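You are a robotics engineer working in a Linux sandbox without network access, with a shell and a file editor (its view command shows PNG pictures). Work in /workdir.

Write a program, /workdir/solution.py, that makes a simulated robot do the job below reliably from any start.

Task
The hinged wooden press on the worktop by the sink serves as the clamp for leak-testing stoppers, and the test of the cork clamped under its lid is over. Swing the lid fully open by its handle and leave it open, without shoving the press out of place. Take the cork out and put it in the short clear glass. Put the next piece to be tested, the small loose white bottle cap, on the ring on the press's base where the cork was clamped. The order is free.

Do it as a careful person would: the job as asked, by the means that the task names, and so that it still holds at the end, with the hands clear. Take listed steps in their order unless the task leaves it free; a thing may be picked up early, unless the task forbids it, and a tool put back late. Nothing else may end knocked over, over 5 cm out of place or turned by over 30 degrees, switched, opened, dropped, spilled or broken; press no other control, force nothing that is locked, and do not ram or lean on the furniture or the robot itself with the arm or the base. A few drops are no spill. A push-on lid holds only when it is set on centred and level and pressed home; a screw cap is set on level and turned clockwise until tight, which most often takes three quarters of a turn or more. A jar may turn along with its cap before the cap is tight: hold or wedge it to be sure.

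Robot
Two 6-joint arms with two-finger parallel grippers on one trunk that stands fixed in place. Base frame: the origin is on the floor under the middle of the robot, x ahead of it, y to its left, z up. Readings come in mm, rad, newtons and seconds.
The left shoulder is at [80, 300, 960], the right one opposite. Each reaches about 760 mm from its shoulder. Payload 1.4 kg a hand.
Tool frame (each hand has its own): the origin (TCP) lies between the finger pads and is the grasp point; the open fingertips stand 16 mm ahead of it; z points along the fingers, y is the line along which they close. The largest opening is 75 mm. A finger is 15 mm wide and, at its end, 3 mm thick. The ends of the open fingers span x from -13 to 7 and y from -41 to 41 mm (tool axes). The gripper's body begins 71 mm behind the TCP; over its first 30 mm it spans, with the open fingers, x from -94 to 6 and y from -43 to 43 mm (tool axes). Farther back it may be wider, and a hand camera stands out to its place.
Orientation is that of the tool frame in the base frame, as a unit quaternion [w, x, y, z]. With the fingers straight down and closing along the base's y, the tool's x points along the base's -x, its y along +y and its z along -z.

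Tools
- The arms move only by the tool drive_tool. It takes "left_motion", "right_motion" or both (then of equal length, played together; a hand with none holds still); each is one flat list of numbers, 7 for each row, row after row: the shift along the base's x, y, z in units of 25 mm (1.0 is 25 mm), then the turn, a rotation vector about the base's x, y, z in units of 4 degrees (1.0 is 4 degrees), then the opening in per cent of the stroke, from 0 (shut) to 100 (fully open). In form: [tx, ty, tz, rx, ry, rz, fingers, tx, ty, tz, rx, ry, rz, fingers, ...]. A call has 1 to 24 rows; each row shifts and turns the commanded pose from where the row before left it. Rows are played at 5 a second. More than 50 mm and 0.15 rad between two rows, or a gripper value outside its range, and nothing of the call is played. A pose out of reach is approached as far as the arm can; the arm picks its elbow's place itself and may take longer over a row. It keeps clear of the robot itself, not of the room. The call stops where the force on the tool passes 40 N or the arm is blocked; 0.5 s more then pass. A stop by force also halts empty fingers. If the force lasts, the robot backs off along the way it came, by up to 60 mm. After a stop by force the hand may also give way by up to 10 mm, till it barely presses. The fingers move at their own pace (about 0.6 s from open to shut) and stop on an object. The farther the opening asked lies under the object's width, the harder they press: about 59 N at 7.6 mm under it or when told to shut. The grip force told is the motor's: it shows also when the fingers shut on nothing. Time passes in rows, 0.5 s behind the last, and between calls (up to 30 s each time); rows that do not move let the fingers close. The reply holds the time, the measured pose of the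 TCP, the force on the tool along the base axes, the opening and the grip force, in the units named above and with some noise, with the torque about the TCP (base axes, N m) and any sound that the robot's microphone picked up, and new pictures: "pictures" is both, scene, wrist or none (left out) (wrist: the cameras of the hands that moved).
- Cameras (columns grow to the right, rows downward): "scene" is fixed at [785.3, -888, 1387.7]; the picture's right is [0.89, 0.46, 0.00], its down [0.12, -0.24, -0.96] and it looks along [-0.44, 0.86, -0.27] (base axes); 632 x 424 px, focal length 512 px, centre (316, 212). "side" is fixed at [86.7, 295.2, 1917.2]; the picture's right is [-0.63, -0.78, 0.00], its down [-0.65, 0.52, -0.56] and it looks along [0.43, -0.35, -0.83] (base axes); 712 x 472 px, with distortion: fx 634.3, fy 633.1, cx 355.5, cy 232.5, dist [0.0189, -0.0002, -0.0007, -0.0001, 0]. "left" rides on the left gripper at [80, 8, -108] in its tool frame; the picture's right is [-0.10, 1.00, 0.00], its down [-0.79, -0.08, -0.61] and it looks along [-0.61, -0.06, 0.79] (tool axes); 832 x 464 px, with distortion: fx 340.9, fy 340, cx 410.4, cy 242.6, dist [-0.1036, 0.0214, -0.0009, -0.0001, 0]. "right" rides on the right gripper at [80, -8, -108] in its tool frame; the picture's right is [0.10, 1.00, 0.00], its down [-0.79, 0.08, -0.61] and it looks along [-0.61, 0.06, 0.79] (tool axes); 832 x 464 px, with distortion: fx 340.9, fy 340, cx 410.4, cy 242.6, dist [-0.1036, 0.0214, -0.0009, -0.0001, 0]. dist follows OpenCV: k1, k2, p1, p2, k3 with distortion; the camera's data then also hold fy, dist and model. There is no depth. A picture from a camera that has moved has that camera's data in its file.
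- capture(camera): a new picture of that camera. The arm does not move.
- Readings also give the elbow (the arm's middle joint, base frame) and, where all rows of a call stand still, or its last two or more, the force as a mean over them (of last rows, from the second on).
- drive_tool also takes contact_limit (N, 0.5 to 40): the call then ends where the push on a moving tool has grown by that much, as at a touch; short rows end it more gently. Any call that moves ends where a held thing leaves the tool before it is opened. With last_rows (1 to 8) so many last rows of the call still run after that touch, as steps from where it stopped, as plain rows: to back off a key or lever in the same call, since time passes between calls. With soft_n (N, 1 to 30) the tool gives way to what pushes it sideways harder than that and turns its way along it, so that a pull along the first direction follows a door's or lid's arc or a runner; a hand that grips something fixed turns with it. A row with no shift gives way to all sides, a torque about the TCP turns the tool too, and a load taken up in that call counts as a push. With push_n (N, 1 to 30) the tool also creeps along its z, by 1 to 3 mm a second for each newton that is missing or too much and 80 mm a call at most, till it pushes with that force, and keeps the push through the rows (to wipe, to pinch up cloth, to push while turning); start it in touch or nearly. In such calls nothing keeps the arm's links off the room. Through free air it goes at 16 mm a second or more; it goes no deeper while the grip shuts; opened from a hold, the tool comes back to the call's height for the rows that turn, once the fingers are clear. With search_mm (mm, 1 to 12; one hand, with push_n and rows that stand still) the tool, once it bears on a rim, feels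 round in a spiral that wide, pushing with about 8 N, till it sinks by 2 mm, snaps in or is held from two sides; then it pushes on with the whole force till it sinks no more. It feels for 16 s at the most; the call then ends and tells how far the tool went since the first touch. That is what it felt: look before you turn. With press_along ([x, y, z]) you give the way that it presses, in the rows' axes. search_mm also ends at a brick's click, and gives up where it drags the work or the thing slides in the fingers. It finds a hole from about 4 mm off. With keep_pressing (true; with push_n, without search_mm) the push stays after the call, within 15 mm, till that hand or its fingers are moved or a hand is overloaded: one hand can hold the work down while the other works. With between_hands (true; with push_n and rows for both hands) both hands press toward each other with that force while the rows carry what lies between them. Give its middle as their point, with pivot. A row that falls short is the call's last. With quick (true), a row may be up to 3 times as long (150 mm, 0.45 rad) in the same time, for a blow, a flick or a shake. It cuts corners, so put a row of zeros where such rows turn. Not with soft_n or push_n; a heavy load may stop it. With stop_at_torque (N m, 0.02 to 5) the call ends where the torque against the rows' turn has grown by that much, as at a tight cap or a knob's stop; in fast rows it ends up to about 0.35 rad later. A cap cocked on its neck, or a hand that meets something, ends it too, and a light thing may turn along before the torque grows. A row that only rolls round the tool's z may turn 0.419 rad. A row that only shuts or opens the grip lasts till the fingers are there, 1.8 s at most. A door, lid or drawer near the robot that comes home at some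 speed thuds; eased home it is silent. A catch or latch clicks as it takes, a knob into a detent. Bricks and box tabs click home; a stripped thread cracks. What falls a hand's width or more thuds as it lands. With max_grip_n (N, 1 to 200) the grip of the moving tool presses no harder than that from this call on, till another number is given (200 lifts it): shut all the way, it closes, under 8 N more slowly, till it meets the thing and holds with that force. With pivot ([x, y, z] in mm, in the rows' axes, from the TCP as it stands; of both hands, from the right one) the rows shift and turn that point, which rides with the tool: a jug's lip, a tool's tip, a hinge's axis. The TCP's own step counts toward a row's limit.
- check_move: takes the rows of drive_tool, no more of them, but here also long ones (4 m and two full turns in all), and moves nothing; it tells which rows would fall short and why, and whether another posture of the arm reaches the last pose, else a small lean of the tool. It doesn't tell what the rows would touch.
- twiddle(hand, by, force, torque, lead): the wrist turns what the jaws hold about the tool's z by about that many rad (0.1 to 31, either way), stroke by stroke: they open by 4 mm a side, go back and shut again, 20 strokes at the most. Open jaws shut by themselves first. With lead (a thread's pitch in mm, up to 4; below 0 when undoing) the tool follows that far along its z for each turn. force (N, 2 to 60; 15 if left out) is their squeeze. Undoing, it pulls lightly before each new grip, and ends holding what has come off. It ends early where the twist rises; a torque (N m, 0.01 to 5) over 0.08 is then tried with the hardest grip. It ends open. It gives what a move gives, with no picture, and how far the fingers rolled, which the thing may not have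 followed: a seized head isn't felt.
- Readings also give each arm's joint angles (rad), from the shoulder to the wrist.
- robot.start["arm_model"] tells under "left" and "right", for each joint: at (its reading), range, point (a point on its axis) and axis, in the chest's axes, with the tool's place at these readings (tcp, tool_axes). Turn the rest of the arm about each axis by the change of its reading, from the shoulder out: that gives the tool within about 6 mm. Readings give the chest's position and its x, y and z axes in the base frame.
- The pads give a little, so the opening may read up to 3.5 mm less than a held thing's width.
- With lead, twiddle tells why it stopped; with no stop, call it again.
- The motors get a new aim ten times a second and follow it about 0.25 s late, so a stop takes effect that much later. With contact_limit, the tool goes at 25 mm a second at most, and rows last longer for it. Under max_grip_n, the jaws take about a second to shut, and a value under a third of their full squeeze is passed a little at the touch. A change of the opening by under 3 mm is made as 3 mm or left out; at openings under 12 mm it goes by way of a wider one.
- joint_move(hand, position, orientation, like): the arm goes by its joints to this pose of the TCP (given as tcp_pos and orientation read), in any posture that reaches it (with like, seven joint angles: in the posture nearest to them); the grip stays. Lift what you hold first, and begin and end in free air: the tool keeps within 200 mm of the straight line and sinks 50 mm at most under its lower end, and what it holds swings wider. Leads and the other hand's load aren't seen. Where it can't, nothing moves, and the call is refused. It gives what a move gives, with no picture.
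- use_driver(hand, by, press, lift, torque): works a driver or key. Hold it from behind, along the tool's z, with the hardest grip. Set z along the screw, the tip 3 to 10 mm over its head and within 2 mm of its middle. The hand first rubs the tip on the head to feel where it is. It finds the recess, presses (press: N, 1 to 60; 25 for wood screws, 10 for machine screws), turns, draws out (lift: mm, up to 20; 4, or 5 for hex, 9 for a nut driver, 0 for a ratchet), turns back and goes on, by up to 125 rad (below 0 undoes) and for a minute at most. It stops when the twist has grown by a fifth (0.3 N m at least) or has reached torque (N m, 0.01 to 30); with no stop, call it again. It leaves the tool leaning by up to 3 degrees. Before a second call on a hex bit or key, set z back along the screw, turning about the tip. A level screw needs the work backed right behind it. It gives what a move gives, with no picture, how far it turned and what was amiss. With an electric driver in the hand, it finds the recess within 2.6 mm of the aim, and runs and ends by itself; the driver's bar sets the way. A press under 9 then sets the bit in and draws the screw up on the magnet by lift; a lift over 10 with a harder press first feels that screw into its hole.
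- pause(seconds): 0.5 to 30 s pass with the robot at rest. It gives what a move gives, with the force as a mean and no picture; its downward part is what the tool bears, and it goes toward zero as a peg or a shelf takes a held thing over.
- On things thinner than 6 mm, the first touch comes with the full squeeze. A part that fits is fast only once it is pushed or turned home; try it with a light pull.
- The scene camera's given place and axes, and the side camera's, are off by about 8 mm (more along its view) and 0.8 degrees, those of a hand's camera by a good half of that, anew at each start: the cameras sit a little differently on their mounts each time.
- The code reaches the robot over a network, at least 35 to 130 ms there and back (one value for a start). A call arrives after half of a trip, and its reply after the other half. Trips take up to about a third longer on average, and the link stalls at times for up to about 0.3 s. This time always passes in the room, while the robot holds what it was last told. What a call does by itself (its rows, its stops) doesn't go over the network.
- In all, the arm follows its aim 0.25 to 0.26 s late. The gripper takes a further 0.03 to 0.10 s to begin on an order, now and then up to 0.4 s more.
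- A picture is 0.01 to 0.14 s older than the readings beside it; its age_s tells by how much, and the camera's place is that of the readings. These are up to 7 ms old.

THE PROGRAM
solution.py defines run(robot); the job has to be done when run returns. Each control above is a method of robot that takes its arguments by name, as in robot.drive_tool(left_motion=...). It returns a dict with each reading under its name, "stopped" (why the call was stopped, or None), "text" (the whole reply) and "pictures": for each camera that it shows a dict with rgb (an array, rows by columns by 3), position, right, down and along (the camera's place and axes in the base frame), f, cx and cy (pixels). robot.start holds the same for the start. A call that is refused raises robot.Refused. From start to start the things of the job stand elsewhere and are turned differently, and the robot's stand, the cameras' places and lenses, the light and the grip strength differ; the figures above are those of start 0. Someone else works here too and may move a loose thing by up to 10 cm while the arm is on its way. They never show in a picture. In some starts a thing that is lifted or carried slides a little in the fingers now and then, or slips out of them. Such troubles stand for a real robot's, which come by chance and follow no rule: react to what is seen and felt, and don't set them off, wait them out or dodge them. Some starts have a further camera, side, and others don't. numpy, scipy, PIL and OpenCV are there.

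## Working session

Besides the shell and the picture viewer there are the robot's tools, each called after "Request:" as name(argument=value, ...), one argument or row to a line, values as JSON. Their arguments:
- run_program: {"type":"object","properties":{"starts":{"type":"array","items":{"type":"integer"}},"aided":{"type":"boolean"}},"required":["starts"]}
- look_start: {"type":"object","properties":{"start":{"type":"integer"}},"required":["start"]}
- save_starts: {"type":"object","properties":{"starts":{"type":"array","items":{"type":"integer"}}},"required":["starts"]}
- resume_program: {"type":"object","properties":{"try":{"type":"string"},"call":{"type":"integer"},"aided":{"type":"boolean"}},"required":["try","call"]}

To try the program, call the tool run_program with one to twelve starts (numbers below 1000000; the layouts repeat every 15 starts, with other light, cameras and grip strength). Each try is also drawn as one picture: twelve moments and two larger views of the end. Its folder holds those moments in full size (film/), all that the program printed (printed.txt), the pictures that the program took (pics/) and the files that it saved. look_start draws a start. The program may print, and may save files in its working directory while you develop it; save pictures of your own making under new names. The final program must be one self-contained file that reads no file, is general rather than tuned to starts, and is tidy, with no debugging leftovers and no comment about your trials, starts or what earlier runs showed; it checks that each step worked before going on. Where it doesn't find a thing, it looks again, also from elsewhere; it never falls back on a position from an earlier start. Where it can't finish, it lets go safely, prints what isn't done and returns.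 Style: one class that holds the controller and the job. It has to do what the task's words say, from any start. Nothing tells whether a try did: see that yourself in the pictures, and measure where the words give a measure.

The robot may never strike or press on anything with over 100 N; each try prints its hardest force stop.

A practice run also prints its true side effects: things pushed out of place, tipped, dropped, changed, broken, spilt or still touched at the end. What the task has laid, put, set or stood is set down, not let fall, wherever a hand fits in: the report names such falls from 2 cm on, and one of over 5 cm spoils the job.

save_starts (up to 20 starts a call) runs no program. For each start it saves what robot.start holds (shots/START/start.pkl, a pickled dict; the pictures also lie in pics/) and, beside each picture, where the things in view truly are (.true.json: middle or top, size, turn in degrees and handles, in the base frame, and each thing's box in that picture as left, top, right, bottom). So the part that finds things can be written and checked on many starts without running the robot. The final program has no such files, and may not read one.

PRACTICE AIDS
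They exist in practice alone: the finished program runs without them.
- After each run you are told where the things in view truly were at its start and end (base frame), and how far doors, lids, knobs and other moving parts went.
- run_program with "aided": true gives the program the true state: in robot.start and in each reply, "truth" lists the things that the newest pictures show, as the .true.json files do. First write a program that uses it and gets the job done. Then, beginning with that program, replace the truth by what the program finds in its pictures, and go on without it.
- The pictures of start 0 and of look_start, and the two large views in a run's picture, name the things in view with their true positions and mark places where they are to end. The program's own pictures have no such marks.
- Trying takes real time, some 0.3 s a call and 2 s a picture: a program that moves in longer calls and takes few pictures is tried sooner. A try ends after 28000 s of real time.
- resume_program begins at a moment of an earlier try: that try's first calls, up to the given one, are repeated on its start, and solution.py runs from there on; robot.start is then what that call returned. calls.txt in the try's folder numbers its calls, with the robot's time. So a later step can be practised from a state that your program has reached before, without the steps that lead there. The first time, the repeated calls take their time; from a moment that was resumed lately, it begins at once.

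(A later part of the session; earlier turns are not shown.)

```bash
cd /workdir; cat src/c_arm.py; sed -n 1,330p src/d_job.py
```

```text
class Arm:
    """One arm's kinematics, for many poses at a time. Joint angles are in degrees."""

    def __init__(self, start, hand):
        model = start["arm_model"][hand]
        chest = pose(np.transpose(start["chest axes"]), start["chest position"])
        live = np.ptp(model["range"], axis=1) > 0
        self.rest = np.degrees(model["at"])[live]
        self.low, self.high = np.degrees(model["range"])[live].T
        self.points = to_world(chest, np.array(model["point"])[live])
        self.axes = unit(np.array(model["axis"])[live] @ chest[:3, :3].T)
        self.tool = chest @ pose(squared(np.transpose(model["tool_axes"])), model["tcp"])
        upper, fore = unit(np.diff(self.points[1:4], axis=0))
        self.low[2] = self.rest[2] - np.degrees(np.arccos(upper @ fore)) + 10  # a bent elbow

    def heading(self, place):
        return bearing(place - self.points[0])

    def forward(self, joints):
        """The tool's poses, and the places and axes of the joints."""
        swing, shift = np.tile(np.eye(3), (len(joints), 1, 1)), 0
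        points, axes = [], []
        for point, axis, angles in zip(self.points, self.axes, (joints - self.rest).T):
            points.append(swing @ point + shift)
            axes.append(swing @ axis)
            swing = swing @ about(axis, angles)
            shift = points[-1] - swing @ point
        return pose(swing, shift) @ self.tool, np.stack(points, 1), np.stack(axes, 1)

    def solve(self, goals):
        """Joint angles for poses, and how far they keep from their limits (-1 if out of reach)."""
        joints = np.tile(self.rest, (len(goals), 1))
        swing = self.heading(goals[:, :3, 3]) - self.heading(self.tool[:3, 3])
        joints[:, 0] += self.axes[0, 2] * swing
        joints[:, 1:] = (35, 85, 5, 90, 0)
        active = np.arange(len(goals))
        for _ in range(25):
            tools, points, axes = self.forward(joints[active])
            miss = np.c_[goals[active, :3, 3] - tools[:, :3, 3],
                         3 * turn_between(tools[:, :3, :3], goals[active, :3, :3])]
            slopes = np.dstack([np.radians(np.cross(axes, tools[:, None, :3, 3] - points)), 3 * axes])
            step = np.linalg.solve(slopes @ slopes.transpose(0, 2, 1) + 0.02 * np.eye(6),
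                                   slopes @ miss[..., None])[..., 0]
            step /= np.maximum(np.abs(step).max(1, keepdims=True) / 25, 1)
            joints[active] = np.clip(joints[active] + step, self.low, self.high)
            active = active[np.linalg.norm(miss, axis=1) > 0.3]
            if not len(active):
                break
        slack = np.minimum(joints - self.low, self.high - joints).min(1)
        slack[active] = -1
        return joints, slack

    def bulk(self, joints, opening):
        """Points on the fingers, and the middles and radii of balls that make up the rest."""
        tools, points, _ = self.forward(joints)
        edges = np.vstack([np.linspace(a, b, 4) for edge in (FINGER_FRONT[1:], FINGER_BACK)
                           for a, b in zip(edge, edge[1:])]) + Y * opening / 2
        body = np.vstack([grid((-86, -44, -2), (-38, 0, 38), [-80]), (45, 0, -112), (80, 0, -108)])
        balls = np.hstack([to_world(tools, body), points[:, 3:], points[:, 2:4].mean(1)[:, None]])
        radii = np.r_[np.full(9, 10), 14, 17, np.full(4, 38)]
        return to_world(tools, np.vstack([edges, edges * (1, -1, 1)])), balls, radii


Plan = namedtuple("Plan", "cost hand path")
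Hold = namedtuple("Hold", "hand thing frame width")

FINGERTIP, FINGER_CORNER = np.array([-2.0, 0.0, 12.0]), FINGER_FRONT[0]
GOOD_PRESS, GOOD_THING = 0.55, 0.55
HANDLE_OPENING = 46.0
ATTEMPTS = 6


class Setback(Exception):
    """A step did not work out and may be tried again."""


class Job:
    """The controller and the job."""

    def __init__(self, robot):
        self.robot = robot
        self.reading = dict(robot.start)
        self.fixed_cameras = [name for name in robot.start["pictures"] if name not in HANDS]
        self.arms = {hand: Arm(robot.start, hand) for hand in HANDS}
        self.aim = {hand: self.tool(hand) for hand in HANDS}
        self.opening = dict.fromkeys(HANDS, STROKE)
        self.told_mount = {hand: np.linalg.inv(self.tool(hand)) @ View(robot.start["pictures"][hand]).camera
                           for hand in HANDS}
        self.mount, self.mount_score = dict(self.told_mount), dict.fromkeys(HANDS, 0.5)
        for hand in HANDS:
            self.view(hand, robot.start)
        self.working = None
        self.press, self.lid = None, LID_ON_CORK
        self.places, self.hints = {}, {}
        self.hold = None

    # ---- moving ----

    def tool(self, hand):
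        w, *vector = self.reading[f"{hand}_orientation"]
        return pose(Rotation.from_quat([*vector, w]).as_matrix(), self.reading[f"{hand}_tcp_pos"])

    def drive(self, hand, aims, **options):
        """Play one row for each commanded pose, and watch for stops and for a lost load."""
        for first in range(0, len(aims), 24):
            path = np.concatenate([[self.aim[hand]], aims[first:first + 24]])
            rows = np.c_[np.diff(path[:, :3, 3], axis=0) / 25,
                         turn_between(path[:-1, :3, :3], path[1:, :3, :3]) / 4,
                         np.full(len(path) - 1, 100 * self.opening[hand] / STROKE)]
            reply = self.robot.drive_tool(**{f"{hand}_motion": rows.ravel().tolist()}, **options)
            self.reading.update(reply)
            fell_short = reply["stopped"] or any("reach" in name for name in reply)
            self.aim[hand] = self.tool(hand) if fell_short else path[-1]
            if reply["stopped"]:
                self.reading.update(self.robot.pause(seconds=1))
            self.check_hold()
            if reply["stopped"]:
                raise Setback(f"the {hand} hand was stopped: {reply['stopped']}")

    def check_hold(self):
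        if self.hold and self.reading[f"{self.hold.hand}_opening"] < self.hold.width / 2:
            lost, self.hold = self.hold, None
            self.hints[lost.thing] = self.tool(lost.hand)[:3, 3]
            raise Setback(f"the {lost.thing.name} slipped out of the fingers")

    def follow(self, hand, goals):
        """Go through poses, with the command as far ahead of the soft arm as it is now."""
        lead = self.aim[hand][:3, 3] - self.tool(hand)[:3, 3]
        self.drive(hand, shifted(goals, lead / max(1, np.linalg.norm(lead) / 20)))

    def glide(self, hand, goal, within=None):
        """Go straight to a pose; with a tolerance, make up for what the arm falls short by."""
        for _ in range(4 if within else 1):
            shift = goal[:3, 3] - self.tool(hand)[:3, 3]
            swing = turn_between(self.aim[hand][:3, :3], goal[:3, :3])
            if within and np.linalg.norm(shift) < within:
                break
            count = 1 + int(max(np.linalg.norm(shift) / 15, np.linalg.norm(swing) / 5))
            left = np.linspace(1, 0, count + 1)[1:, None]
            self.follow(hand, pose(turn(-left * swing) @ goal[:3, :3], goal[:3, 3] - left * shift))

    def travel(self, hand, goal):
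        """Go to a pose by the joints, on a curve that bulges away from what is in the way."""
        if self.working not in (None, hand):
            self.park(self.working)
        self.working, arm = hand, self.arms[hand]
        start, end = arm.solve(np.array([self.aim[hand], goal]))[0]
        bulges = np.random.default_rng(0).normal(size=(160, 6)) * np.linspace(0, 16, 160)[:, None]

        def curve(bulge, count):
            share = np.linspace(0, 1, count + 1)[:, None]
            joints = start + share * (end - start) + 4 * share * (1 - share) * bulge[..., None, :]
            return np.clip(joints, arm.low, arm.high)

        tight = self.tightness(hand, curve(bulges, 16).reshape(-1, 6), STROKE, 40, 35).reshape(160, -1)
        best = np.argmin(np.mean(tight ** 3, 1) + np.linalg.norm(bulges, axis=1) / 400)
        if tight[best, 2:-2].max() >= 1:
            raise Setback(f"the {hand} hand has no free way")
        for count in itertools.count(1):
            path = arm.forward(curve(bulges[best], count))[0]
            if (np.linalg.norm(np.diff(path[:, :3, 3], axis=0), axis=1).max() < (22 if self.hold else 34)
                    and np.linalg.norm(turn_between(path[:-1, :3, :3], path[1:, :3, :3]), axis=1).max() < 6.5):
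                return self.drive(hand, path[1:])

    def park(self, hand):
        """Draw a hand back to where it is out of the way and overlooks the worktop."""
        base = self.arms[hand].points[0]
        heading = -10 * np.sign(base[1])
        place = (*(base + about(Z, heading) @ X * 250)[:2], WORKTOP + 185)
        self.working, self.opening[hand] = None, STROKE
        self.travel(hand, pose(leaning(heading, 36), place))
        self.working = None

    def grip(self, hand, opening, **options):
        """Move the fingers, wait till they rest and return their opening."""
        self.opening[hand] = opening
        before = np.inf
        for _ in range(5):
            self.drive(hand, np.array([self.aim[hand]] * 2), **options)
            now = self.reading[f"{hand}_opening"]
            if abs(now - opening) < 1 or abs(now - before) < 0.7:
                break
            before = now
        return now

    # ---- planning ----

    def distance(self, points, lid, handled):
        """How far points are from everything known, but for the thing being handled."""
        gaps = [points[..., 2] - WORKTOP]
        if self.press is not None:
            gaps += [box_distance(self.press @ frame, box, points)
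                     for frame, box in press_boxes(lid) if box is not handled]
        for thing, frame in self.places.items():
            if thing is GLASS:
                gaps.append(glass_distance(frame, points))
            elif thing is not handled:
                gaps.append(np.linalg.norm(points - frame[:3, 3], axis=-1) - 18)
        return np.min(gaps, 0)

    def tightness(self, hand, joints, opening, finger_room, body_room=20, lid=None, handled=None):
        """How much of the room it should have the arm lacks in each posture; 1 is a touch."""
        lid = self.lid if lid is None else lid
        fingers, balls, radii = self.arms[hand].bulk(joints, opening)
        fingers, balls = (self.distance(points, lid, handled) for points in (fingers, balls))
        return np.maximum(1 - np.minimum(fingers.min(1) / finger_room, (balls - radii).min(1) / body_room), 0)

    def choose(self, hand, paths, dislike, opening, finger_room, lid=None, handled=None):
        """The path that best keeps clear of things and of the joints' limits."""
        count, length = paths.shape[:2]
        joints, slack = self.arms[hand].solve(paths.reshape(-1, 4, 4))
        tight = self.tightness(hand, joints, opening, np.resize(finger_room, len(joints)),
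                               lid=lid if lid is None else np.tile(lid, count), handled=handled)
        strain = 3 * tight ** 2 + np.maximum(1 - slack / 10, 0) ** 2
        cost = np.where((slack < 0) | (tight >= 1), np.inf, strain).reshape(count, length).max(1) + dislike
        return Plan(cost.min(), hand, paths[np.argmin(cost)])

    @staticmethod
    def best(plans, purpose):
        plan = min(plans, key=lambda plan: plan.cost)
        if np.isinf(plan.cost):
            raise Setback(f"no hand can {purpose}")
        return plan

    @staticmethod
    def backed(goals, distances):
        """Poses drawn back along their fingers; the distances add an axis."""
        return goals[..., None, :, :] @ pose(place=np.multiply.outer(distances, -Z))

    def plan_look(self, hand, spot):
        side, lean, back = grid((-30, 0, 30), np.arange(20, 61, 5), (130, 170, 210, 260)).T
        poses = pose(leaning(self.arms[hand].heading(spot) + side, lean), spot) @ pose(place=np.outer(back, -Z))
        too_low = np.maximum(WORKTOP + 125 - poses[:, 2, 3], 0)
        dislike = (side / 60) ** 2 + ((back - 190) / 150) ** 2 + lean / 60 + too_low / 10
        return self.choose(hand, poses[:, None], dislike, STROKE, 45)

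    def plan_swing(self, hand):
        """A way to hold the handle from the side through the swing, in the press's frame."""
        angles = np.linspace(self.lid, LID_OPEN - 3, 25)
        share = np.linspace(0, 1, len(angles))
        ways = grid((-1, 1), (210, 225, 240), (-25, -15, -5, 5), (5, 15, 25, 35), (0, 10, 20, 30))
        side, radius, first, last, roll = ways.T[:, :, None]
        slant = first + (last - first) * share
        axes = (about(X, 90 - 90 * side) @ about(-Z, side * slant) @ about(X, side * roll * share)
                @ np.c_[-X, Z, Y])
        places = radius[..., None] * X + Z * (HANDLE[0][2] + HANDLE[1][2]) / 2
        swings = self.press @ lid_frame(angles) @ pose(axes, places) @ pose(place=3 * Z)
        paths = np.hstack([self.backed(swings[:, 0], [75]), swings[:, ::3], self.backed(swings[:, -1], [60])])
        lids = np.r_[self.lid, angles[::3], LID_OPEN]
        dislike = (roll[:, 0] / 45) ** 2 + (first[:, 0] / 90) ** 2 + (last[:, 0] / 90) ** 2
        plan = self.choose(hand, paths, dislike, HANDLE_OPENING, 15, lids, HANDLE)
        chosen = np.argmin(np.abs(paths - plan.path).sum((1, 2, 3)))
        return plan._replace(path=np.linalg.inv(self.press) @ swings[chosen])

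    def grasp(self, thing, axes):
        """The tool pose that takes a thing by its upper part, with the fingertips just clear."""
        frame = self.places[thing]
        half = half_height(thing, frame)
        places = frame[:3, 3] - axes @ FINGERTIP
        places[..., 2] = frame[2, 3] - half + max(3.5, 2 * half - 12.5) - (axes @ FINGER_CORNER)[..., 2]
        return pose(axes, places)

    def plan_pick(self, hand, thing, liked_lean):
        frame = self.places[thing]
        heading = self.arms[hand].heading(frame[:3, 3])
        sides = np.arange(-60, 61, 10)
        if abs(frame[2, 2]) < 0.7:
            sides = (bearing(frame[:3, 2]) - heading + grid((-6, 0, 6), (0, 90, 180, 270)).sum(1) + 180) % 360 - 180
        side, lean = grid(sides, np.arange(14, 67, 2)).T
        paths = self.backed(self.grasp(thing, leaning(heading + side, lean)), (70, 35, 0))
        dislike = (side / 50) ** 2 + ((lean - liked_lean) / 15) ** 2
        return self.choose(hand, paths, dislike, STROKE - 15, (20, 8, 3), handled=thing)

    def set_down(self, hold, spot, axes):
        """The tool pose that rests the held thing on a spot."""
        carried = pose(axes) @ hold.frame
        places = spot - carried[..., :3, 3]
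        places[..., 2] = np.maximum(places[..., 2] + half_height(hold.thing, carried),
                                    spot[2] + 2 - (axes @ FINGER_CORNER)[..., 2])
        return pose(axes, places)

    def plan_set_down(self, hand, hold, spot):
        side, lean = grid(np.arange(-40, 41, 10), np.arange(14, 67, 1)).T
        axes = leaning(self.arms[hand].heading(spot) + side, lean)
        paths = self.backed(self.set_down(hold, spot, axes), (60, 30, 0))
        tilt = np.degrees(np.arcsin(np.minimum(np.abs((axes @ hold.frame[:3, 2])[:, 2]), 1)))
        dislike = (side / 50) ** 2 + (np.minimum(tilt, 90 - tilt) / 10) ** 2
        return self.choose(hand, paths, dislike, hold.width + 12, (20, 8, 2))

    def plan_into_glass(self, hand, hold):
        """The way in that brings the cork lowest while the fingers still fit."""
        rim = self.places[GLASS][:3, 3] + Z * GLASS.height / 2
        side, lean, ahead, depth = grid((-20, 0, 20), np.arange(17, 58, 4), np.arange(-9, 13, 3), np.arange(5, 30, 2)).T
        heading = self.arms[hand].heading(rim) + side
        goals = pose(leaning(heading, lean), rim + about(Z, heading) @ X * ahead[:, None] - np.outer(depth, Z))
        paths = np.stack([shifted(goals, np.outer(depth + 55, Z)), shifted(goals, 15 * Z), goals], 1)
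        dislike = (side / 50) ** 2 + ((goals @ hold.frame)[:, 2, 3] - WORKTOP) / 10
        return self.choose(hand, paths, dislike, hold.width + 3.5, (20, 2, 2))

    # ---- seeing ----

    def look(self, camera):
        return self.view(camera, self.robot.capture(camera=camera))

    def view(self, camera, reply):
        """A reply's picture; a hand's camera is set right by where it shows that hand's fingers."""
        view = View(reply["pictures"][camera])
        if camera in HANDS:
            opening = self.reading[f"{camera}_opening"]
            view.tool = view.camera @ np.linalg.inv(self.told_mount[camera])
            if self.mount_score[camera] < 0.8 and opening > STROKE / 2:
                match = view.settle(lambda eye: finger_outline(opening), view.tool, np.array([0.3, 0.3, 0.3, 4, 4, 4, 0]))
                if match.score > self.mount_score[camera]:
                    self.mount[camera] = np.linalg.inv(match.frame) @ match.view.camera
                    self.mount_score[camera] = match.score
            view.camera = view.tool @ self.mount[camera]
            view.mask_fingers(opening)
        return view

    def spot_press(self, view, angle):
        """The best match for the press anywhere in a picture, or None."""
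        shape, doubt = partial(press_outline, angle), view.doubt(12, 5, 6)
        matches = [view.settle(shape, frame, doubt, 2) for frame in view.scan_press(angle)]
        matches = [match for match in matches if match.seen > 0.5]
        if matches:
            match = view.settle(shape, max(matches, key=lambda match: match.score).frame, doubt)
            if match.score > GOOD_PRESS:
                return match
        return None

    def find_press(self):
        """Find the press afresh. A hand tells its place best, a fixed camera how it is turned."""
        self.press = None
        for spot in [None, *self.search_spots(None)]:
            if spot is not None:
                self.look_at(spot)
            views = [self.look(camera) for camera in (*self.fixed_cameras, *HANDS)]
            for angle in dict.fromkeys((self.lid, LID_ON_CORK, LID_OPEN)):
                for group in (views[:-2], views[-2:]):
                    matches = [match for match in (self.spot_press(view, angle) for view in group) if match]
                    if matches:
                        mean = np.mean([match.frame for match in matches], 0)
                        self.press = pose(squared(mean[:3, :3]), (*mean[:2, 3], WORKTOP))
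                        self.lid = angle
                        return views[-2:]
        raise Setback("the press is not to be seen")

    def sight_press(self, view, angles=None):
        """Bring the press's pose, and its lid's angle among those given, up to date."""
        for level in (8, 25):
            matches = {angle: view.settle(partial(press_outline, angle), self.press, view.doubt(level, 4))
                       for angle in angles or [self.lid]}
            angle = max(matches, key=lambda angle: matches[angle].score)
            if matches[angle].score > GOOD_PRESS and matches[angle].seen > 0.25:
                self.press, self.lid = matches[angle].frame, angle
                return matches[angle]
        self.press_lost = True
        raise Setback("the press is not where it was")

    def supports(self, view, thing):
        """The heights that a thing may rest on, each with a test of places in plain view there."""
        def on_worktop(places):
            good = np.all((places[:, :2] > WORK_AREA[0]) & (places[:, :2] < WORK_AREA[1]), 1)
            for frame, box in press_boxes(self.lid):
                good &= ray_span(self.press @ frame, box, view.eye, places) > 1
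            feet = places * (1, 1, 0) + Z * (WORKTOP + 10)
            return good & (box_distance(self.press, BOARD, feet) > thing.foot_radius - 8)

        def on_board(places):
            x, y, _ = to_frame(self.press, places).T
            return (x > BOARD[0][0] + 12) & (x < BOARD[1][0]) & (np.abs(y) < BOARD[1][1])

        return [(WORKTOP, on_worktop)] + [(WORKTOP + BOARD[1][2], on_board)] * (thing is not GLASS)

    @staticmethod
    def looks_like(thing, match):
        if match.score < GOOD_THING or match.seen < 0.55:
            return False
        brown = match.view.brownness(to_world(match.frame, grid(*[(-4, 4)] * 3))).mean()
        return thing is GLASS or (brown > 0.4) == (thing is CORK)

    def sight(self, view, thing, attitudes=(np.eye(3),)):
        """Bring a thing's pose up to date, near where it was or else anywhere in the picture."""
        shape = partial(round_outline, thing)

        def guesses():
            if thing in self.places:
                yield [self.places[thing]]
            for attitude in attitudes:
                yield [frame for height, admits in self.supports(view, thing)
                       for frame in view.scan_round(thing, attitude, height + half_height(thing, attitude), admits)]

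        for frames in guesses():
```

```bash
cd /workdir; sed -n 330,560p src/d_job.py; cat dev/lib.py dev/wrap.py dev/show.py dev/tr.sh dev/build.sh; ls runs
```

```text
        for frames in guesses():
            matches = [view.settle(shape, frame, view.doubt(6, 4, 8), 2) for frame in frames]
            matches = [match for match in matches if self.looks_like(thing, match)]
            if matches:
                match = max(matches, key=lambda match: match.score)
                self.places[thing] = match.frame
                return match
        return None

    def track(self, view, thing):
        """Sight a thing that the hand is closing in on; it must still be about where it was."""
        before = self.places[thing][:3, 3]
        match = self.sight(view, thing)
        if not match:
            self.hints[thing] = self.places.pop(thing)[:3, 3]
            raise Setback(f"the {thing.name} is not where it was")
        if np.linalg.norm(match.frame[:3, 3] - before) > 25:
            raise Setback(f"the {thing.name} stands elsewhere")
        return match

    def search_spots(self, hint):
        spots = grid((430, 620), (250, -250, 80, -80, 420, -420), [WORKTOP])
        if hint is None:
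            return spots
        return [np.r_[hint[:2], WORKTOP], *sorted(spots, key=lambda spot: np.linalg.norm(spot - hint))]

    def look_at(self, spot):
        """Bring a hand's camera to bear on a spot and return its view."""
        hands = [self.hold.hand] if self.hold else HANDS
        plans = [self.plan_look(hand, spot) for hand in hands]
        plan = self.best([plan._replace(cost=plan.cost + 0.3 * (plan.hand != self.working)) for plan in plans],
                         "look there")
        self.opening[plan.hand] = 0 if self.hold else STROKE
        self.travel(plan.hand, plan.path[0])
        return self.look(plan.hand)

    def locate(self, thing):
        """Search the worktop for a thing whose place is not known."""
        if thing in self.places:
            return
        attitudes = [np.eye(3)]
        if thing is not GLASS:
            attitudes += list(about(Z, np.arange(0, 180, 22.5)) @ about(Y, 90))
        for spot in self.search_spots(self.hints.get(thing)):
            if self.sight(self.look_at(spot), thing, attitudes):
                return
        raise Setback(f"the {thing.name} is not to be seen")

    def sight_hold(self, view):
        """Bring the held thing's pose in the fingers up to date."""
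        match = view.settle(partial(round_outline, self.hold.thing), view.tool @ self.hold.frame,
                            np.array([6, 6, 6, 3, 3, 4, 0]))
        if match.score > GOOD_THING:
            frame = np.linalg.inv(view.tool) @ view.camera @ np.linalg.inv(match.view.camera) @ match.frame
            self.hold = self.hold._replace(frame=frame)
        return match

    def cork_in_glass(self):
        self.locate(GLASS)
        match = self.track(self.look_at(self.places[GLASS][:3, 3]), GLASS)
        floor = grid(*[np.arange(-24, 25, 2)] * 2, [GLASS_FLOOR + 11 - GLASS.height / 2])
        floor = floor[np.linalg.norm(floor[:, :2], axis=1) < 24]
        self.share = np.mean(match.view.brownness(floor + match.frame[:3, 3]) > 0.5)
        return self.share > 0.12

    # ---- the job ----

    def ring(self):
        return to_world(self.press, RING)

    def survey(self):
        for hand in HANDS:
            self.park(hand)
        views = self.find_press()
        for view in views[::-1]:
            with contextlib.suppress(Setback):
                self.sight_press(view)
        for thing, view in itertools.product((GLASS, CAP), views):
            if thing not in self.places:
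                self.sight(view, thing)
        self.locate(GLASS)

    def open_lid(self):
        if self.lid < LID_OPEN:
            self.swing(self.best([self.plan_swing(hand) for hand in HANDS], "swing the lid"))
        self.sight_press(self.look_at(self.ring()), (LID_ON_CORK, LID_OPEN - 16, LID_OPEN - 8, LID_OPEN - 4, LID_OPEN))
        if self.lid < LID_OPEN:
            raise Setback("the lid is not fully open")
        self.places[CORK] = pose(place=self.ring() + Z * CORK.height / 2)

    def swing(self, plan):
        hand, path = plan.hand, plan.path
        self.opening[hand] = HANDLE_OPENING
        self.travel(hand, self.backed(self.press @ path[0], [75])[0])
        try:
            for back in (55, 25, 0):
                self.sight_press(self.look(hand))
                self.glide(hand, self.backed(self.press @ path[0], [back])[0])
            self.glide(hand, self.press @ path[0], within=3)
            if not 10 < self.grip(hand, 0, max_grip_n=HANDLE_GRIP) < 30:
                raise Setback("the fingers missed the handle")
            for first in range(1, len(path), 4):
                self.follow(hand, self.press @ path[first:first + 4])
            self.lid = LID_OPEN
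        finally:
            self.grip(hand, 60, max_grip_n=200)
            self.glide(hand, self.backed(self.tool(hand), [60])[0])

    def pick(self, thing, plan):
        hand, axes = plan.hand, plan.path[-1, :3, :3]
        self.opening[hand] = STROKE - 15
        self.travel(hand, plan.path[0])
        hover = plan.path[0]
        try:
            for back in (45, 18, 0):
                self.track(self.look(hand), thing)
                self.glide(hand, self.backed(self.grasp(thing, axes), [back])[0])
            self.glide(hand, self.grasp(thing, axes), within=2.5)
            self.track(self.look(hand), thing)
            self.glide(hand, self.grasp(thing, axes), within=2.5)
            width = self.grip(hand, 0, max_grip_n=20)
            if not 12 < width < 38:
                self.grip(hand, STROKE - 15)
                raise Setback(f"the fingers missed the {thing.name}")
            frame = np.linalg.inv(self.tool(hand)) @ self.places.pop(thing)
            frame[1, 3] = 0
            self.hold = Hold(hand, thing, frame, width)
        finally:
            self.glide(hand, hover)

    def let_go(self, gap):
        hold, self.hold = self.hold, None
        self.hints[hold.thing] = self.tool(hold.hand)[:3, 3]
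        self.grip(hold.hand, hold.width + gap)

    def move_cork(self):
        if not self.hold:
            if CORK not in self.places and self.cork_in_glass():
                return
            self.locate(CORK)
            self.locate(GLASS)
            nominal = Hold(None, CORK, pose(place=16 * Z), 22)
            hands = [hand for hand in HANDS if np.isfinite(self.plan_into_glass(hand, nominal).cost)]
            self.pick(CORK, self.best([self.plan_pick(hand, CORK, 30) for hand in hands or HANDS], "take the cork"))
        self.locate(GLASS)
        hand = self.hold.hand
        plan = self.best([self.plan_into_glass(hand, self.hold)], "reach into the glass")
        hover, goal = shifted(plan.path[[0, -1]], -self.places[GLASS][:3, 3])
        self.travel(hand, plan.path[0])
        try:
            for above in (hover[2, 3] - goal[2, 3] - 15, 25, 10, 0):
                view = self.look(hand)
                self.sight_hold(view)
                if above > 10:
                    self.track(view, GLASS)
                self.glide(hand, shifted(goal, self.places[GLASS][:3, 3] + Z * above))
            self.glide(hand, shifted(goal, self.places[GLASS][:3, 3]), within=2)
            width = self.hold.width
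            self.let_go(3.5)
            self.grip(hand, width)  # fingers that bear on the wall would lift the glass
        finally:
            here = self.tool(hand)
            self.glide(hand, shifted(here, Z * (plan.path[0, 2, 3] - here[2, 3])))
        if not self.cork_in_glass():
            raise Setback("the cork is not in the glass")

    def cap_on_ring(self):
        x, y, z = to_frame(self.press, self.places[CAP][:3, 3]) - RING
        return np.hypot(x, y) < 15 and z > 0

    def move_cap(self):
        if not self.hold:
            self.locate(CAP)
            plans = []
            for hand in HANDS:
                holds = [Hold(hand, CAP, np.linalg.inv(self.grasp(CAP, leaning(0, lean))) @ self.places[CAP], 32)
                         for lean in (45,)]
                down = self.plan_set_down(hand, holds[0], self.ring())
                lean = np.degrees(np.arccos(-down.path[-1, 2, 2]))
                plan = self.plan_pick(hand, CAP, lean)
                plans.append(plan._replace(cost=plan.cost + down.cost))
            self.pick(CAP, self.best(plans, "take the cap to the ring"))
        hand = self.hold.hand
        plan = self.best([self.plan_set_down(hand, self.hold, self.ring())], "reach the ring")
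        axes = plan.path[-1, :3, :3]
        self.travel(hand, plan.path[0])
        try:
            for back in (35, 14, -1):
                view = self.look(hand)
                self.sight_hold(view)
                self.sight_press(view)
                goal = self.backed(self.set_down(self.hold, self.ring(), axes), [back])[0]
                self.glide(hand, goal)
            self.glide(hand, goal, within=2.5)
            self.let_go(14)
            self.places[CAP] = pose(place=self.ring() + Z * CAP.height / 2)
        finally:
            self.glide(hand, plan.path[0])
        view = self.look_at(self.ring())
        self.sight_press(view)
        self.track(view, CAP)
        if not self.cap_on_ring():
            raise Setback("the cap is not on the ring")

    def attempt(self, step):
        for _ in range(ATTEMPTS):
            try:
                step()
                return True
            except (Setback, self.robot.Refused) as why:
                print(f"Trying again: {why}")
        return False

    def run(self):
        for step in (self.survey, self.open_lid, self.move_cork, self.move_cap):
            if not self.attempt(step):
                print("Not done:", step.__name__)
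                break
        if self.working:
            self.park(self.working)

HANDLE_GRIP = 3


def run(robot):
    Job(robot).run()
import sys, glob, pickle, json, time
src=''.join(open(f).read() for f in sorted(glob.glob('/workdir/src/*.py')))
exec(compile(src,'src','exec'))
from mont import mont
from functools import partial
np.set_printoptions(precision=1,suppress=True,linewidth=170)
def qmat(q): return Rotation.from_quat([*q[1:],q[0]]).as_matrix()
def pics(run):
    out=[]; last={}
    for i,(tag,r) in enumerate(pickle.load(open(f'/workdir/runs/{run}/log.pkl','rb'))):
        last.update(r)
        for c,p in r.get('pictures',{}).items(): out.append((i,c,p,dict(last)))
    return out
def mk(c,p,l,fix=None):
    if c not in HANDS: return View(p)
    v=View(p); v.tool=pose(qmat(l[c+'_orientation']),l[c+'_tcp_pos']); v.opening=l[c+'_opening']
    if fix is not None:
        v.camera=v.tool@fix[c]@np.linalg.inv(v.tool)@v.camera; v.mask_fingers(v.opening)
    return v
def calib(v):
    m=v.settle(lambda e:finger_outline(v.opening),v.tool,np.array([.3,.3,.3,4,4,4,0]))
    return np.linalg.inv(m.frame)@m.view.camera@np.linalg.inv(v.camera)@v.tool,m
def draw(m,shape,gam=.7,im=None):
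    v=m.view
    if im is None: im=np.ascontiguousarray((255*(v.rgb[...,::-1]/255)**gam).astype(np.uint8))
    o,_=v.visible(shape,m.frame)
    if len(o.kinds):
        q,n=v.trace(o,m.frame); off,st=v.edges(q,n,o.kinds,1); g=np.minimum(st,1)**2*np.exp(-(off/1.5)**2)
        for a,k in zip(q,g): cv2.circle(im,tuple(np.int32(a+.5)),1,(0,255,0) if k>.4 else (0,0,255),-1)
    return im
PT=pose(turn(Z*210),(677,56,920))
class Run:
    def __init__(s,name):
        s.dir=glob.glob(f'/workdir/runs/{name}*')[0]; s.log,s.ev=pickle.load(open(s.dir+'/log.pkl','rb')); s.views={e[0]:e for e in s.ev if e[1]=='view'}
        s.caps=[i for i,(n,k,r) in enumerate(s.log) if n=='capture']
    def cam(s,i): return s.log[i][1]['camera']
    def view(s,i):
        p=dict(s.log[i][2]['pictures'][s.cam(i)]); p['rgb']=cv2.imdecode(p['rgb'],1); v=View(p)
        if i in s.views: _,_,v.opening,v.tool,v.camera,_=s.views[i]; v.mask_fingers(v.opening)
        return v
    def truth(s,i):
        T={}
        for n,k,r in s.log[:i+1]:
            for t in r.get('truth') or []:
                if t['centre'][0]<820: T[t['name']]=t
        return T
    def pic(s,i):
        v=s.view(i); im=np.ascontiguousarray((255*(v.rgb[...,::-1]/255)**.7).astype(np.uint8)); txt=f'{s.dir[-12:]} #{i}'
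        for j,kind,extra,f,c,sc in s.ev:
            if j==i and kind!='view':
                w=copy.copy(v); w.camera=c; sh=partial(press_outline,extra) if kind=='press' else partial(round_outline,THING[kind])
                draw(Match(f,w,sc,1),sh,im=im); txt+=f' {kind} {sc:.2f}'
        cv2.putText(im,txt,(4,455 if im.shape[0]>460 else 20),0,.7,(0,255,255),2); return im
THING=dict(cork=CORK,cap=CAP,glass=GLASS); TN={'bottle cork':CORK,'lid':CAP,'rum glass':GLASS}


# ---- development logging ----
import pickle, traceback, time as _time
np.set_printoptions(precision=1, suppress=True, linewidth=200)
_LOG, _EV, _TXT = [], [], []
def _say(*a): _TXT.append(' '.join(str(x) for x in a))
class _Rec:
    def __init__(s, r):
        s.r = r; s.start = r.start; s.Refused = r.Refused; s.truth = {}; s.said = {}; s.note('start', {}, r.start)
    def note(s, n, k, r):
        r2 = dict(r)
        if r.get('pictures'):
            r2['pictures'] = {c: {**p, 'rgb': cv2.imencode('.png', np.ascontiguousarray(p['rgb']))[1]} for c, p in r['pictures'].items()}
        _LOG.append((n, k, r2))
        for t in r.get('truth') or []:
            if t['name'] in ('bottle cork', 'lid', 'rum glass', 'plantain press', 'plantain press lid') and t['centre'][0] < 820: s.truth[t['name']] = t
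    def news(s):
        now = {a: (t['centre'], t.get('now', t.get('tilt'))) for a, t in s.truth.items()}
        out = {a: v for a, v in now.items() if s.said.get(a) != v}; s.said = now; return out or ''
    def __getattr__(s, n):
        def f(**k):
            r = getattr(s.r, n)(**k); s.note(n, k, r)
            if n == 'drive_tool':
                h = 'left' if 'left_motion' in k else 'right'
                _say(f"#{len(_LOG)-1} t{r['time_s']:.1f} {h} rows {len(k[h+'_motion'])//7} pos {r[h+'_tcp_pos']} F {r[h+'_ft_force']} open {r[h+'_opening']} {r[h+'_grip_force']}", r['stopped'] or '', [v for a, v in r.items() if 'reach' in a or 'sound' in a or 'heard' in a] or '')
            elif n == 'capture': _say(f"#{len(_LOG)-1} capture {k['camera']}", s.news())
            return r
        return f
def _spy(name, show):
    old = getattr(Job, name)
    def new(self, *a, **k):
        t = _time.process_time()
        try: out = old(self, *a, **k)
        except Setback as e:
            _say('   ', name, 'SETBACK', e); raise
        _say('   ', name, show(self, out, *a), f'[{_time.process_time()-t:.1f}s]'); return out
    setattr(Job, name, new)
def _m(kind, m, extra=None):
    if not m: return f'{kind} none'
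    _EV.append((m.view.index, kind, extra, m.frame, m.view.camera, m.score))
    return f'{kind} #{m.view.index} score {m.score:.2f} seen {m.seen:.2f} at {m.frame[:3,3]} up {m.frame[2,2]:.1f} yaw {bearing(m.frame[:3,0]):.1f}'
def _p(s, p, *a):
    g = p.path[-1]
    return f'{p.hand} cost {p.cost:.2f} goal {g[:3,3]} lean {np.degrees(np.arccos(-g[2,2])):.0f} head {bearing(g[:3,2]):.0f}'
_look = Job.look
def _look2(self, c):
    v = _look(self, c); v.index = len(_LOG) - 1
    if c in HANDS: _EV.append((v.index, 'view', self.reading[c + '_opening'], v.tool, v.camera, self.mount_score[c]))
    return v
Job.look = _look2
_spy('sight', lambda s, m, v, t, *a: _m(t.name, m))
_spy('sight_press', lambda s, m, *a: _m('press', m, s.lid) + f' lid {s.lid}')
_spy('spot_press', lambda s, m, v, a: _m('press', m, a))
_spy('sight_hold', lambda s, m, v: _m(s.hold.thing.name, m) + f' in tool {s.hold.frame[:3,3]} axis {s.hold.frame[:3,2]*10}')
_spy('cork_in_glass', lambda s, r: (r, getattr(s, 'share', None)))
for _n in ('plan_pick', 'plan_set_down', 'plan_into_glass', 'plan_look', 'plan_swing'): _spy(_n, _p)
def run(robot):
    job = None
    try:
        job = Job(_Rec(robot)); job.run()
        print('mount', np.round(list(job.mount_score.values()), 2) * 100, 'time', job.reading['time_s'], 'calls', len(_LOG))
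    except Exception:
        print(traceback.format_exc()[-1500:])
    finally:
        pickle.dump((_LOG, _EV), open('log.pkl', 'wb')); open('trace.txt', 'w').write('\n'.join(_TXT) + '\n')
from lib import *
ims=[]
for a in sys.argv[2:]:
    if ':' in a: r=Run(a.split(':')[0]); a=a.split(':')[1]
    ims+=[r.pic(i) for i in (r.caps if a=='' else [int(a)])]
c=int(sys.argv[1]); mont(ims,'m1.png',c,min(832,1900//c))
#!/bin/bash
# tr.sh run from to
awk -v a=${2:-0} -v b=${3:-9999} '/^#/{n=substr($1,2)+0} n>=a&&n<=b' /workdir/runs/$1/trace.txt | grep -v plan_look | sed 's/plantain //g; s/\.0\b//g; s/; the commanded.*//; s/ \[0\.[0-9]s\]//' | cut -c1-${4:-170}
#!/bin/bash
cd /workdir; cat src/*.py > solution.py
for f in "$@"; do cat dev/$f.py >> solution.py; done
python3 -c "import ast;ast.parse(open('solution.py').read())"
002_start0
003_start4
004_start4
005_start5
006_start4
007_start0
007_start12
007_start4
```

```bash
cd /workdir/dev; python3 show.py 2 007_start0:5 6 75 78 007_start12:5 8; cd ..; dev/tr.sh 007_start0 0 14; dev/tr.sh 007_start12 0 14
```

```text
#1 t2.2 left rows 6 pos [305.1, 255.4, 1105.3] F [0.4, 0.8, 1.9] open 75 0.1  
#2 t4.4 right rows 8 pos [305.4, -256.9, 1104.7] F [0.5, -1.3, -1.6] open 75 0.1  
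#3 capture scene {'press lid': ([591, 6, 994], 14.5), 'bottle cork': ([597, 10, 963], 0), 'rum glass': ([385, 236, 958], 0), 'lid': ([520, -250, 928], 0), 'press': ([562,
#4 capture side 
#5 capture left 
#6 capture right 
    spot_press press #3 score 0.83 seen 1.00 at [658.6  70.3 915.4] up 1 yaw -149.3 [1.2s]
    spot_press press #4 score 0.81 seen 1.00 at [691.5  44.7 916.5] up 1 yaw -150.2 [1.6s]
    sight_press SETBACK the press is not where it was
    sight_press press #5 score 0.65 seen 0.91 at [683.3  55.1 914.6] up 1 yaw -149.7 lid 14.5
    sight glass none
    sight glass none
    sight cap #5 score 0.56 seen 0.75 at [565.2  45.1 955. ] up 1 yaw 147.9
#7 t10.9 left rows 3 pos [370.2, 256.8, 1078.9] F [-5, -1, -4.3] open 75 0  
#8 capture left 
    sight glass #8 score 0.81 seen 1.00 at [387.1 237.5 952.4] up 1 yaw 161.5
    plan_swing left cost 0.70 goal [-87.3   2.4 245.1] lean 101 head 127
    plan_swing right cost inf goal [-80.6  -3.  230.1] lean 85 head -88
#9 t17.4 left rows 22 pos [440.4, -10.4, 1031.3] F [1.9, -1.3, 1.8] open 45.9 0  
#10 capture left 
    sight_press press #10 score 0.76 seen 0.41 at [687.7  57.1 911.1] up 1 yaw -149.7 lid 14.5
#11 t18.7 left rows 2 pos [456.5, -21.1, 1015.6] F [-4.7, 4, 1.4] open 45.9 0.1  
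#12 capture left 
    sight_press press #12 score 0.78 seen 0.39 at [689.6  58.6 910.9] up 1 yaw -149.7 lid 14.5
#13 t20.4 left rows 3 pos [486, -36.8, 1022.9] F [-5.1, 3.6, -0.1] open 45.9 0.1  
#14 capture left 
    sight_press press #14 score 0.67 seen 0.42 at [688.9  59.  910.6] up 1 yaw -149.7 lid 14.5
#1 t2.2 left rows 6 pos [305.8, 257.4, 1104.2] F [1.9, -1, 3.9] open 75.1 0.1  
#2 t4.3 right rows 8 pos [307.5, -258.7, 1103.5] F [2, -0.8, 4.7] open 75.1 0.1  
#3 capture scene {'press lid': ([591, 56, 994], 14.5), 'bottle cork': ([597, 60, 963], 0), 'rum glass': ([387, 273, 958], 0), 'lid': ([520, -200, 928], 0), 'press': ([562
#4 capture side 
#5 capture left 
#6 capture right 
    spot_press press #3 score 0.73 seen 1.00 at [660.9 102.9 923.7] up 1 yaw -150 [1.4s]
    spot_press press #4 score 0.70 seen 1.00 at [678.9  98.5 915.3] up 1 yaw -150 [1.2s]
    sight_press press #6 score 0.59 seen 0.69 at [678.8 103.6 922.2] up 1 yaw -150 lid 14.5
    sight_press press #5 score 0.70 seen 0.76 at [682.3 106.1 924.8] up 1 yaw -150 lid 14.5
    sight glass #5 score 0.56 seen 1.00 at [401.6 269.9 960.2] up 1 yaw 175.4
    sight cap none
    sight cap #6 score 0.85 seen 1.00 at [ 528.5 -198.2  928.1] up 1 yaw -165
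    plan_swing left cost 0.70 goal [-87.3   2.4 245.1] lean 101 head 127
    plan_swing right cost inf goal [-80.6  -3.  230.1] lean 85 head -88
#7 t14.3 left rows 18 pos [439.4, 41.6, 1041.9] F [-0.8, 2.1, 1.5] open 45.9 0.1  
#8 capture left 
    sight_press SETBACK the press is not where it was
#9 t16 left rows 2 pos [439.3, 41.5, 1041.8] F [0.4, 0.3, 1] open 59.8 0.1  
#10 t17.5 left rows 5 pos [392.9, 75, 1046.5] F [3, -2, -0.1] open 59.8 0.1  
    plan_swing left cost 0.70 goal [-87.3   2.4 245.1] lean 101 head 127
    plan_swing right cost inf goal [-80.6  -3.  230.1] lean 85 head -88
#11 t19.4 left rows 2 pos [437.8, 43.9, 1035.8] F [-5.1, 3.4, 0.4] open 45.9 0  
#12 capture left 
    sight_press SETBACK the press is not where it was
#13 t21.1 left rows 2 pos [437.9, 43.5, 1035.2] F [-2.5, 1.5, 1.2] open 59.8 0  
#14 t22.4 left rows 4 pos [393.4, 74.9, 1045] F [6.4, -2.5, -1.6] open 59.8 0  
    plan_swing left cost 0.70 goal [-87.3   2.4 245.1] lean 101 head 127
    plan_swing right cost inf goal [-80.6  -3.  230.1] lean 85 head -88
```

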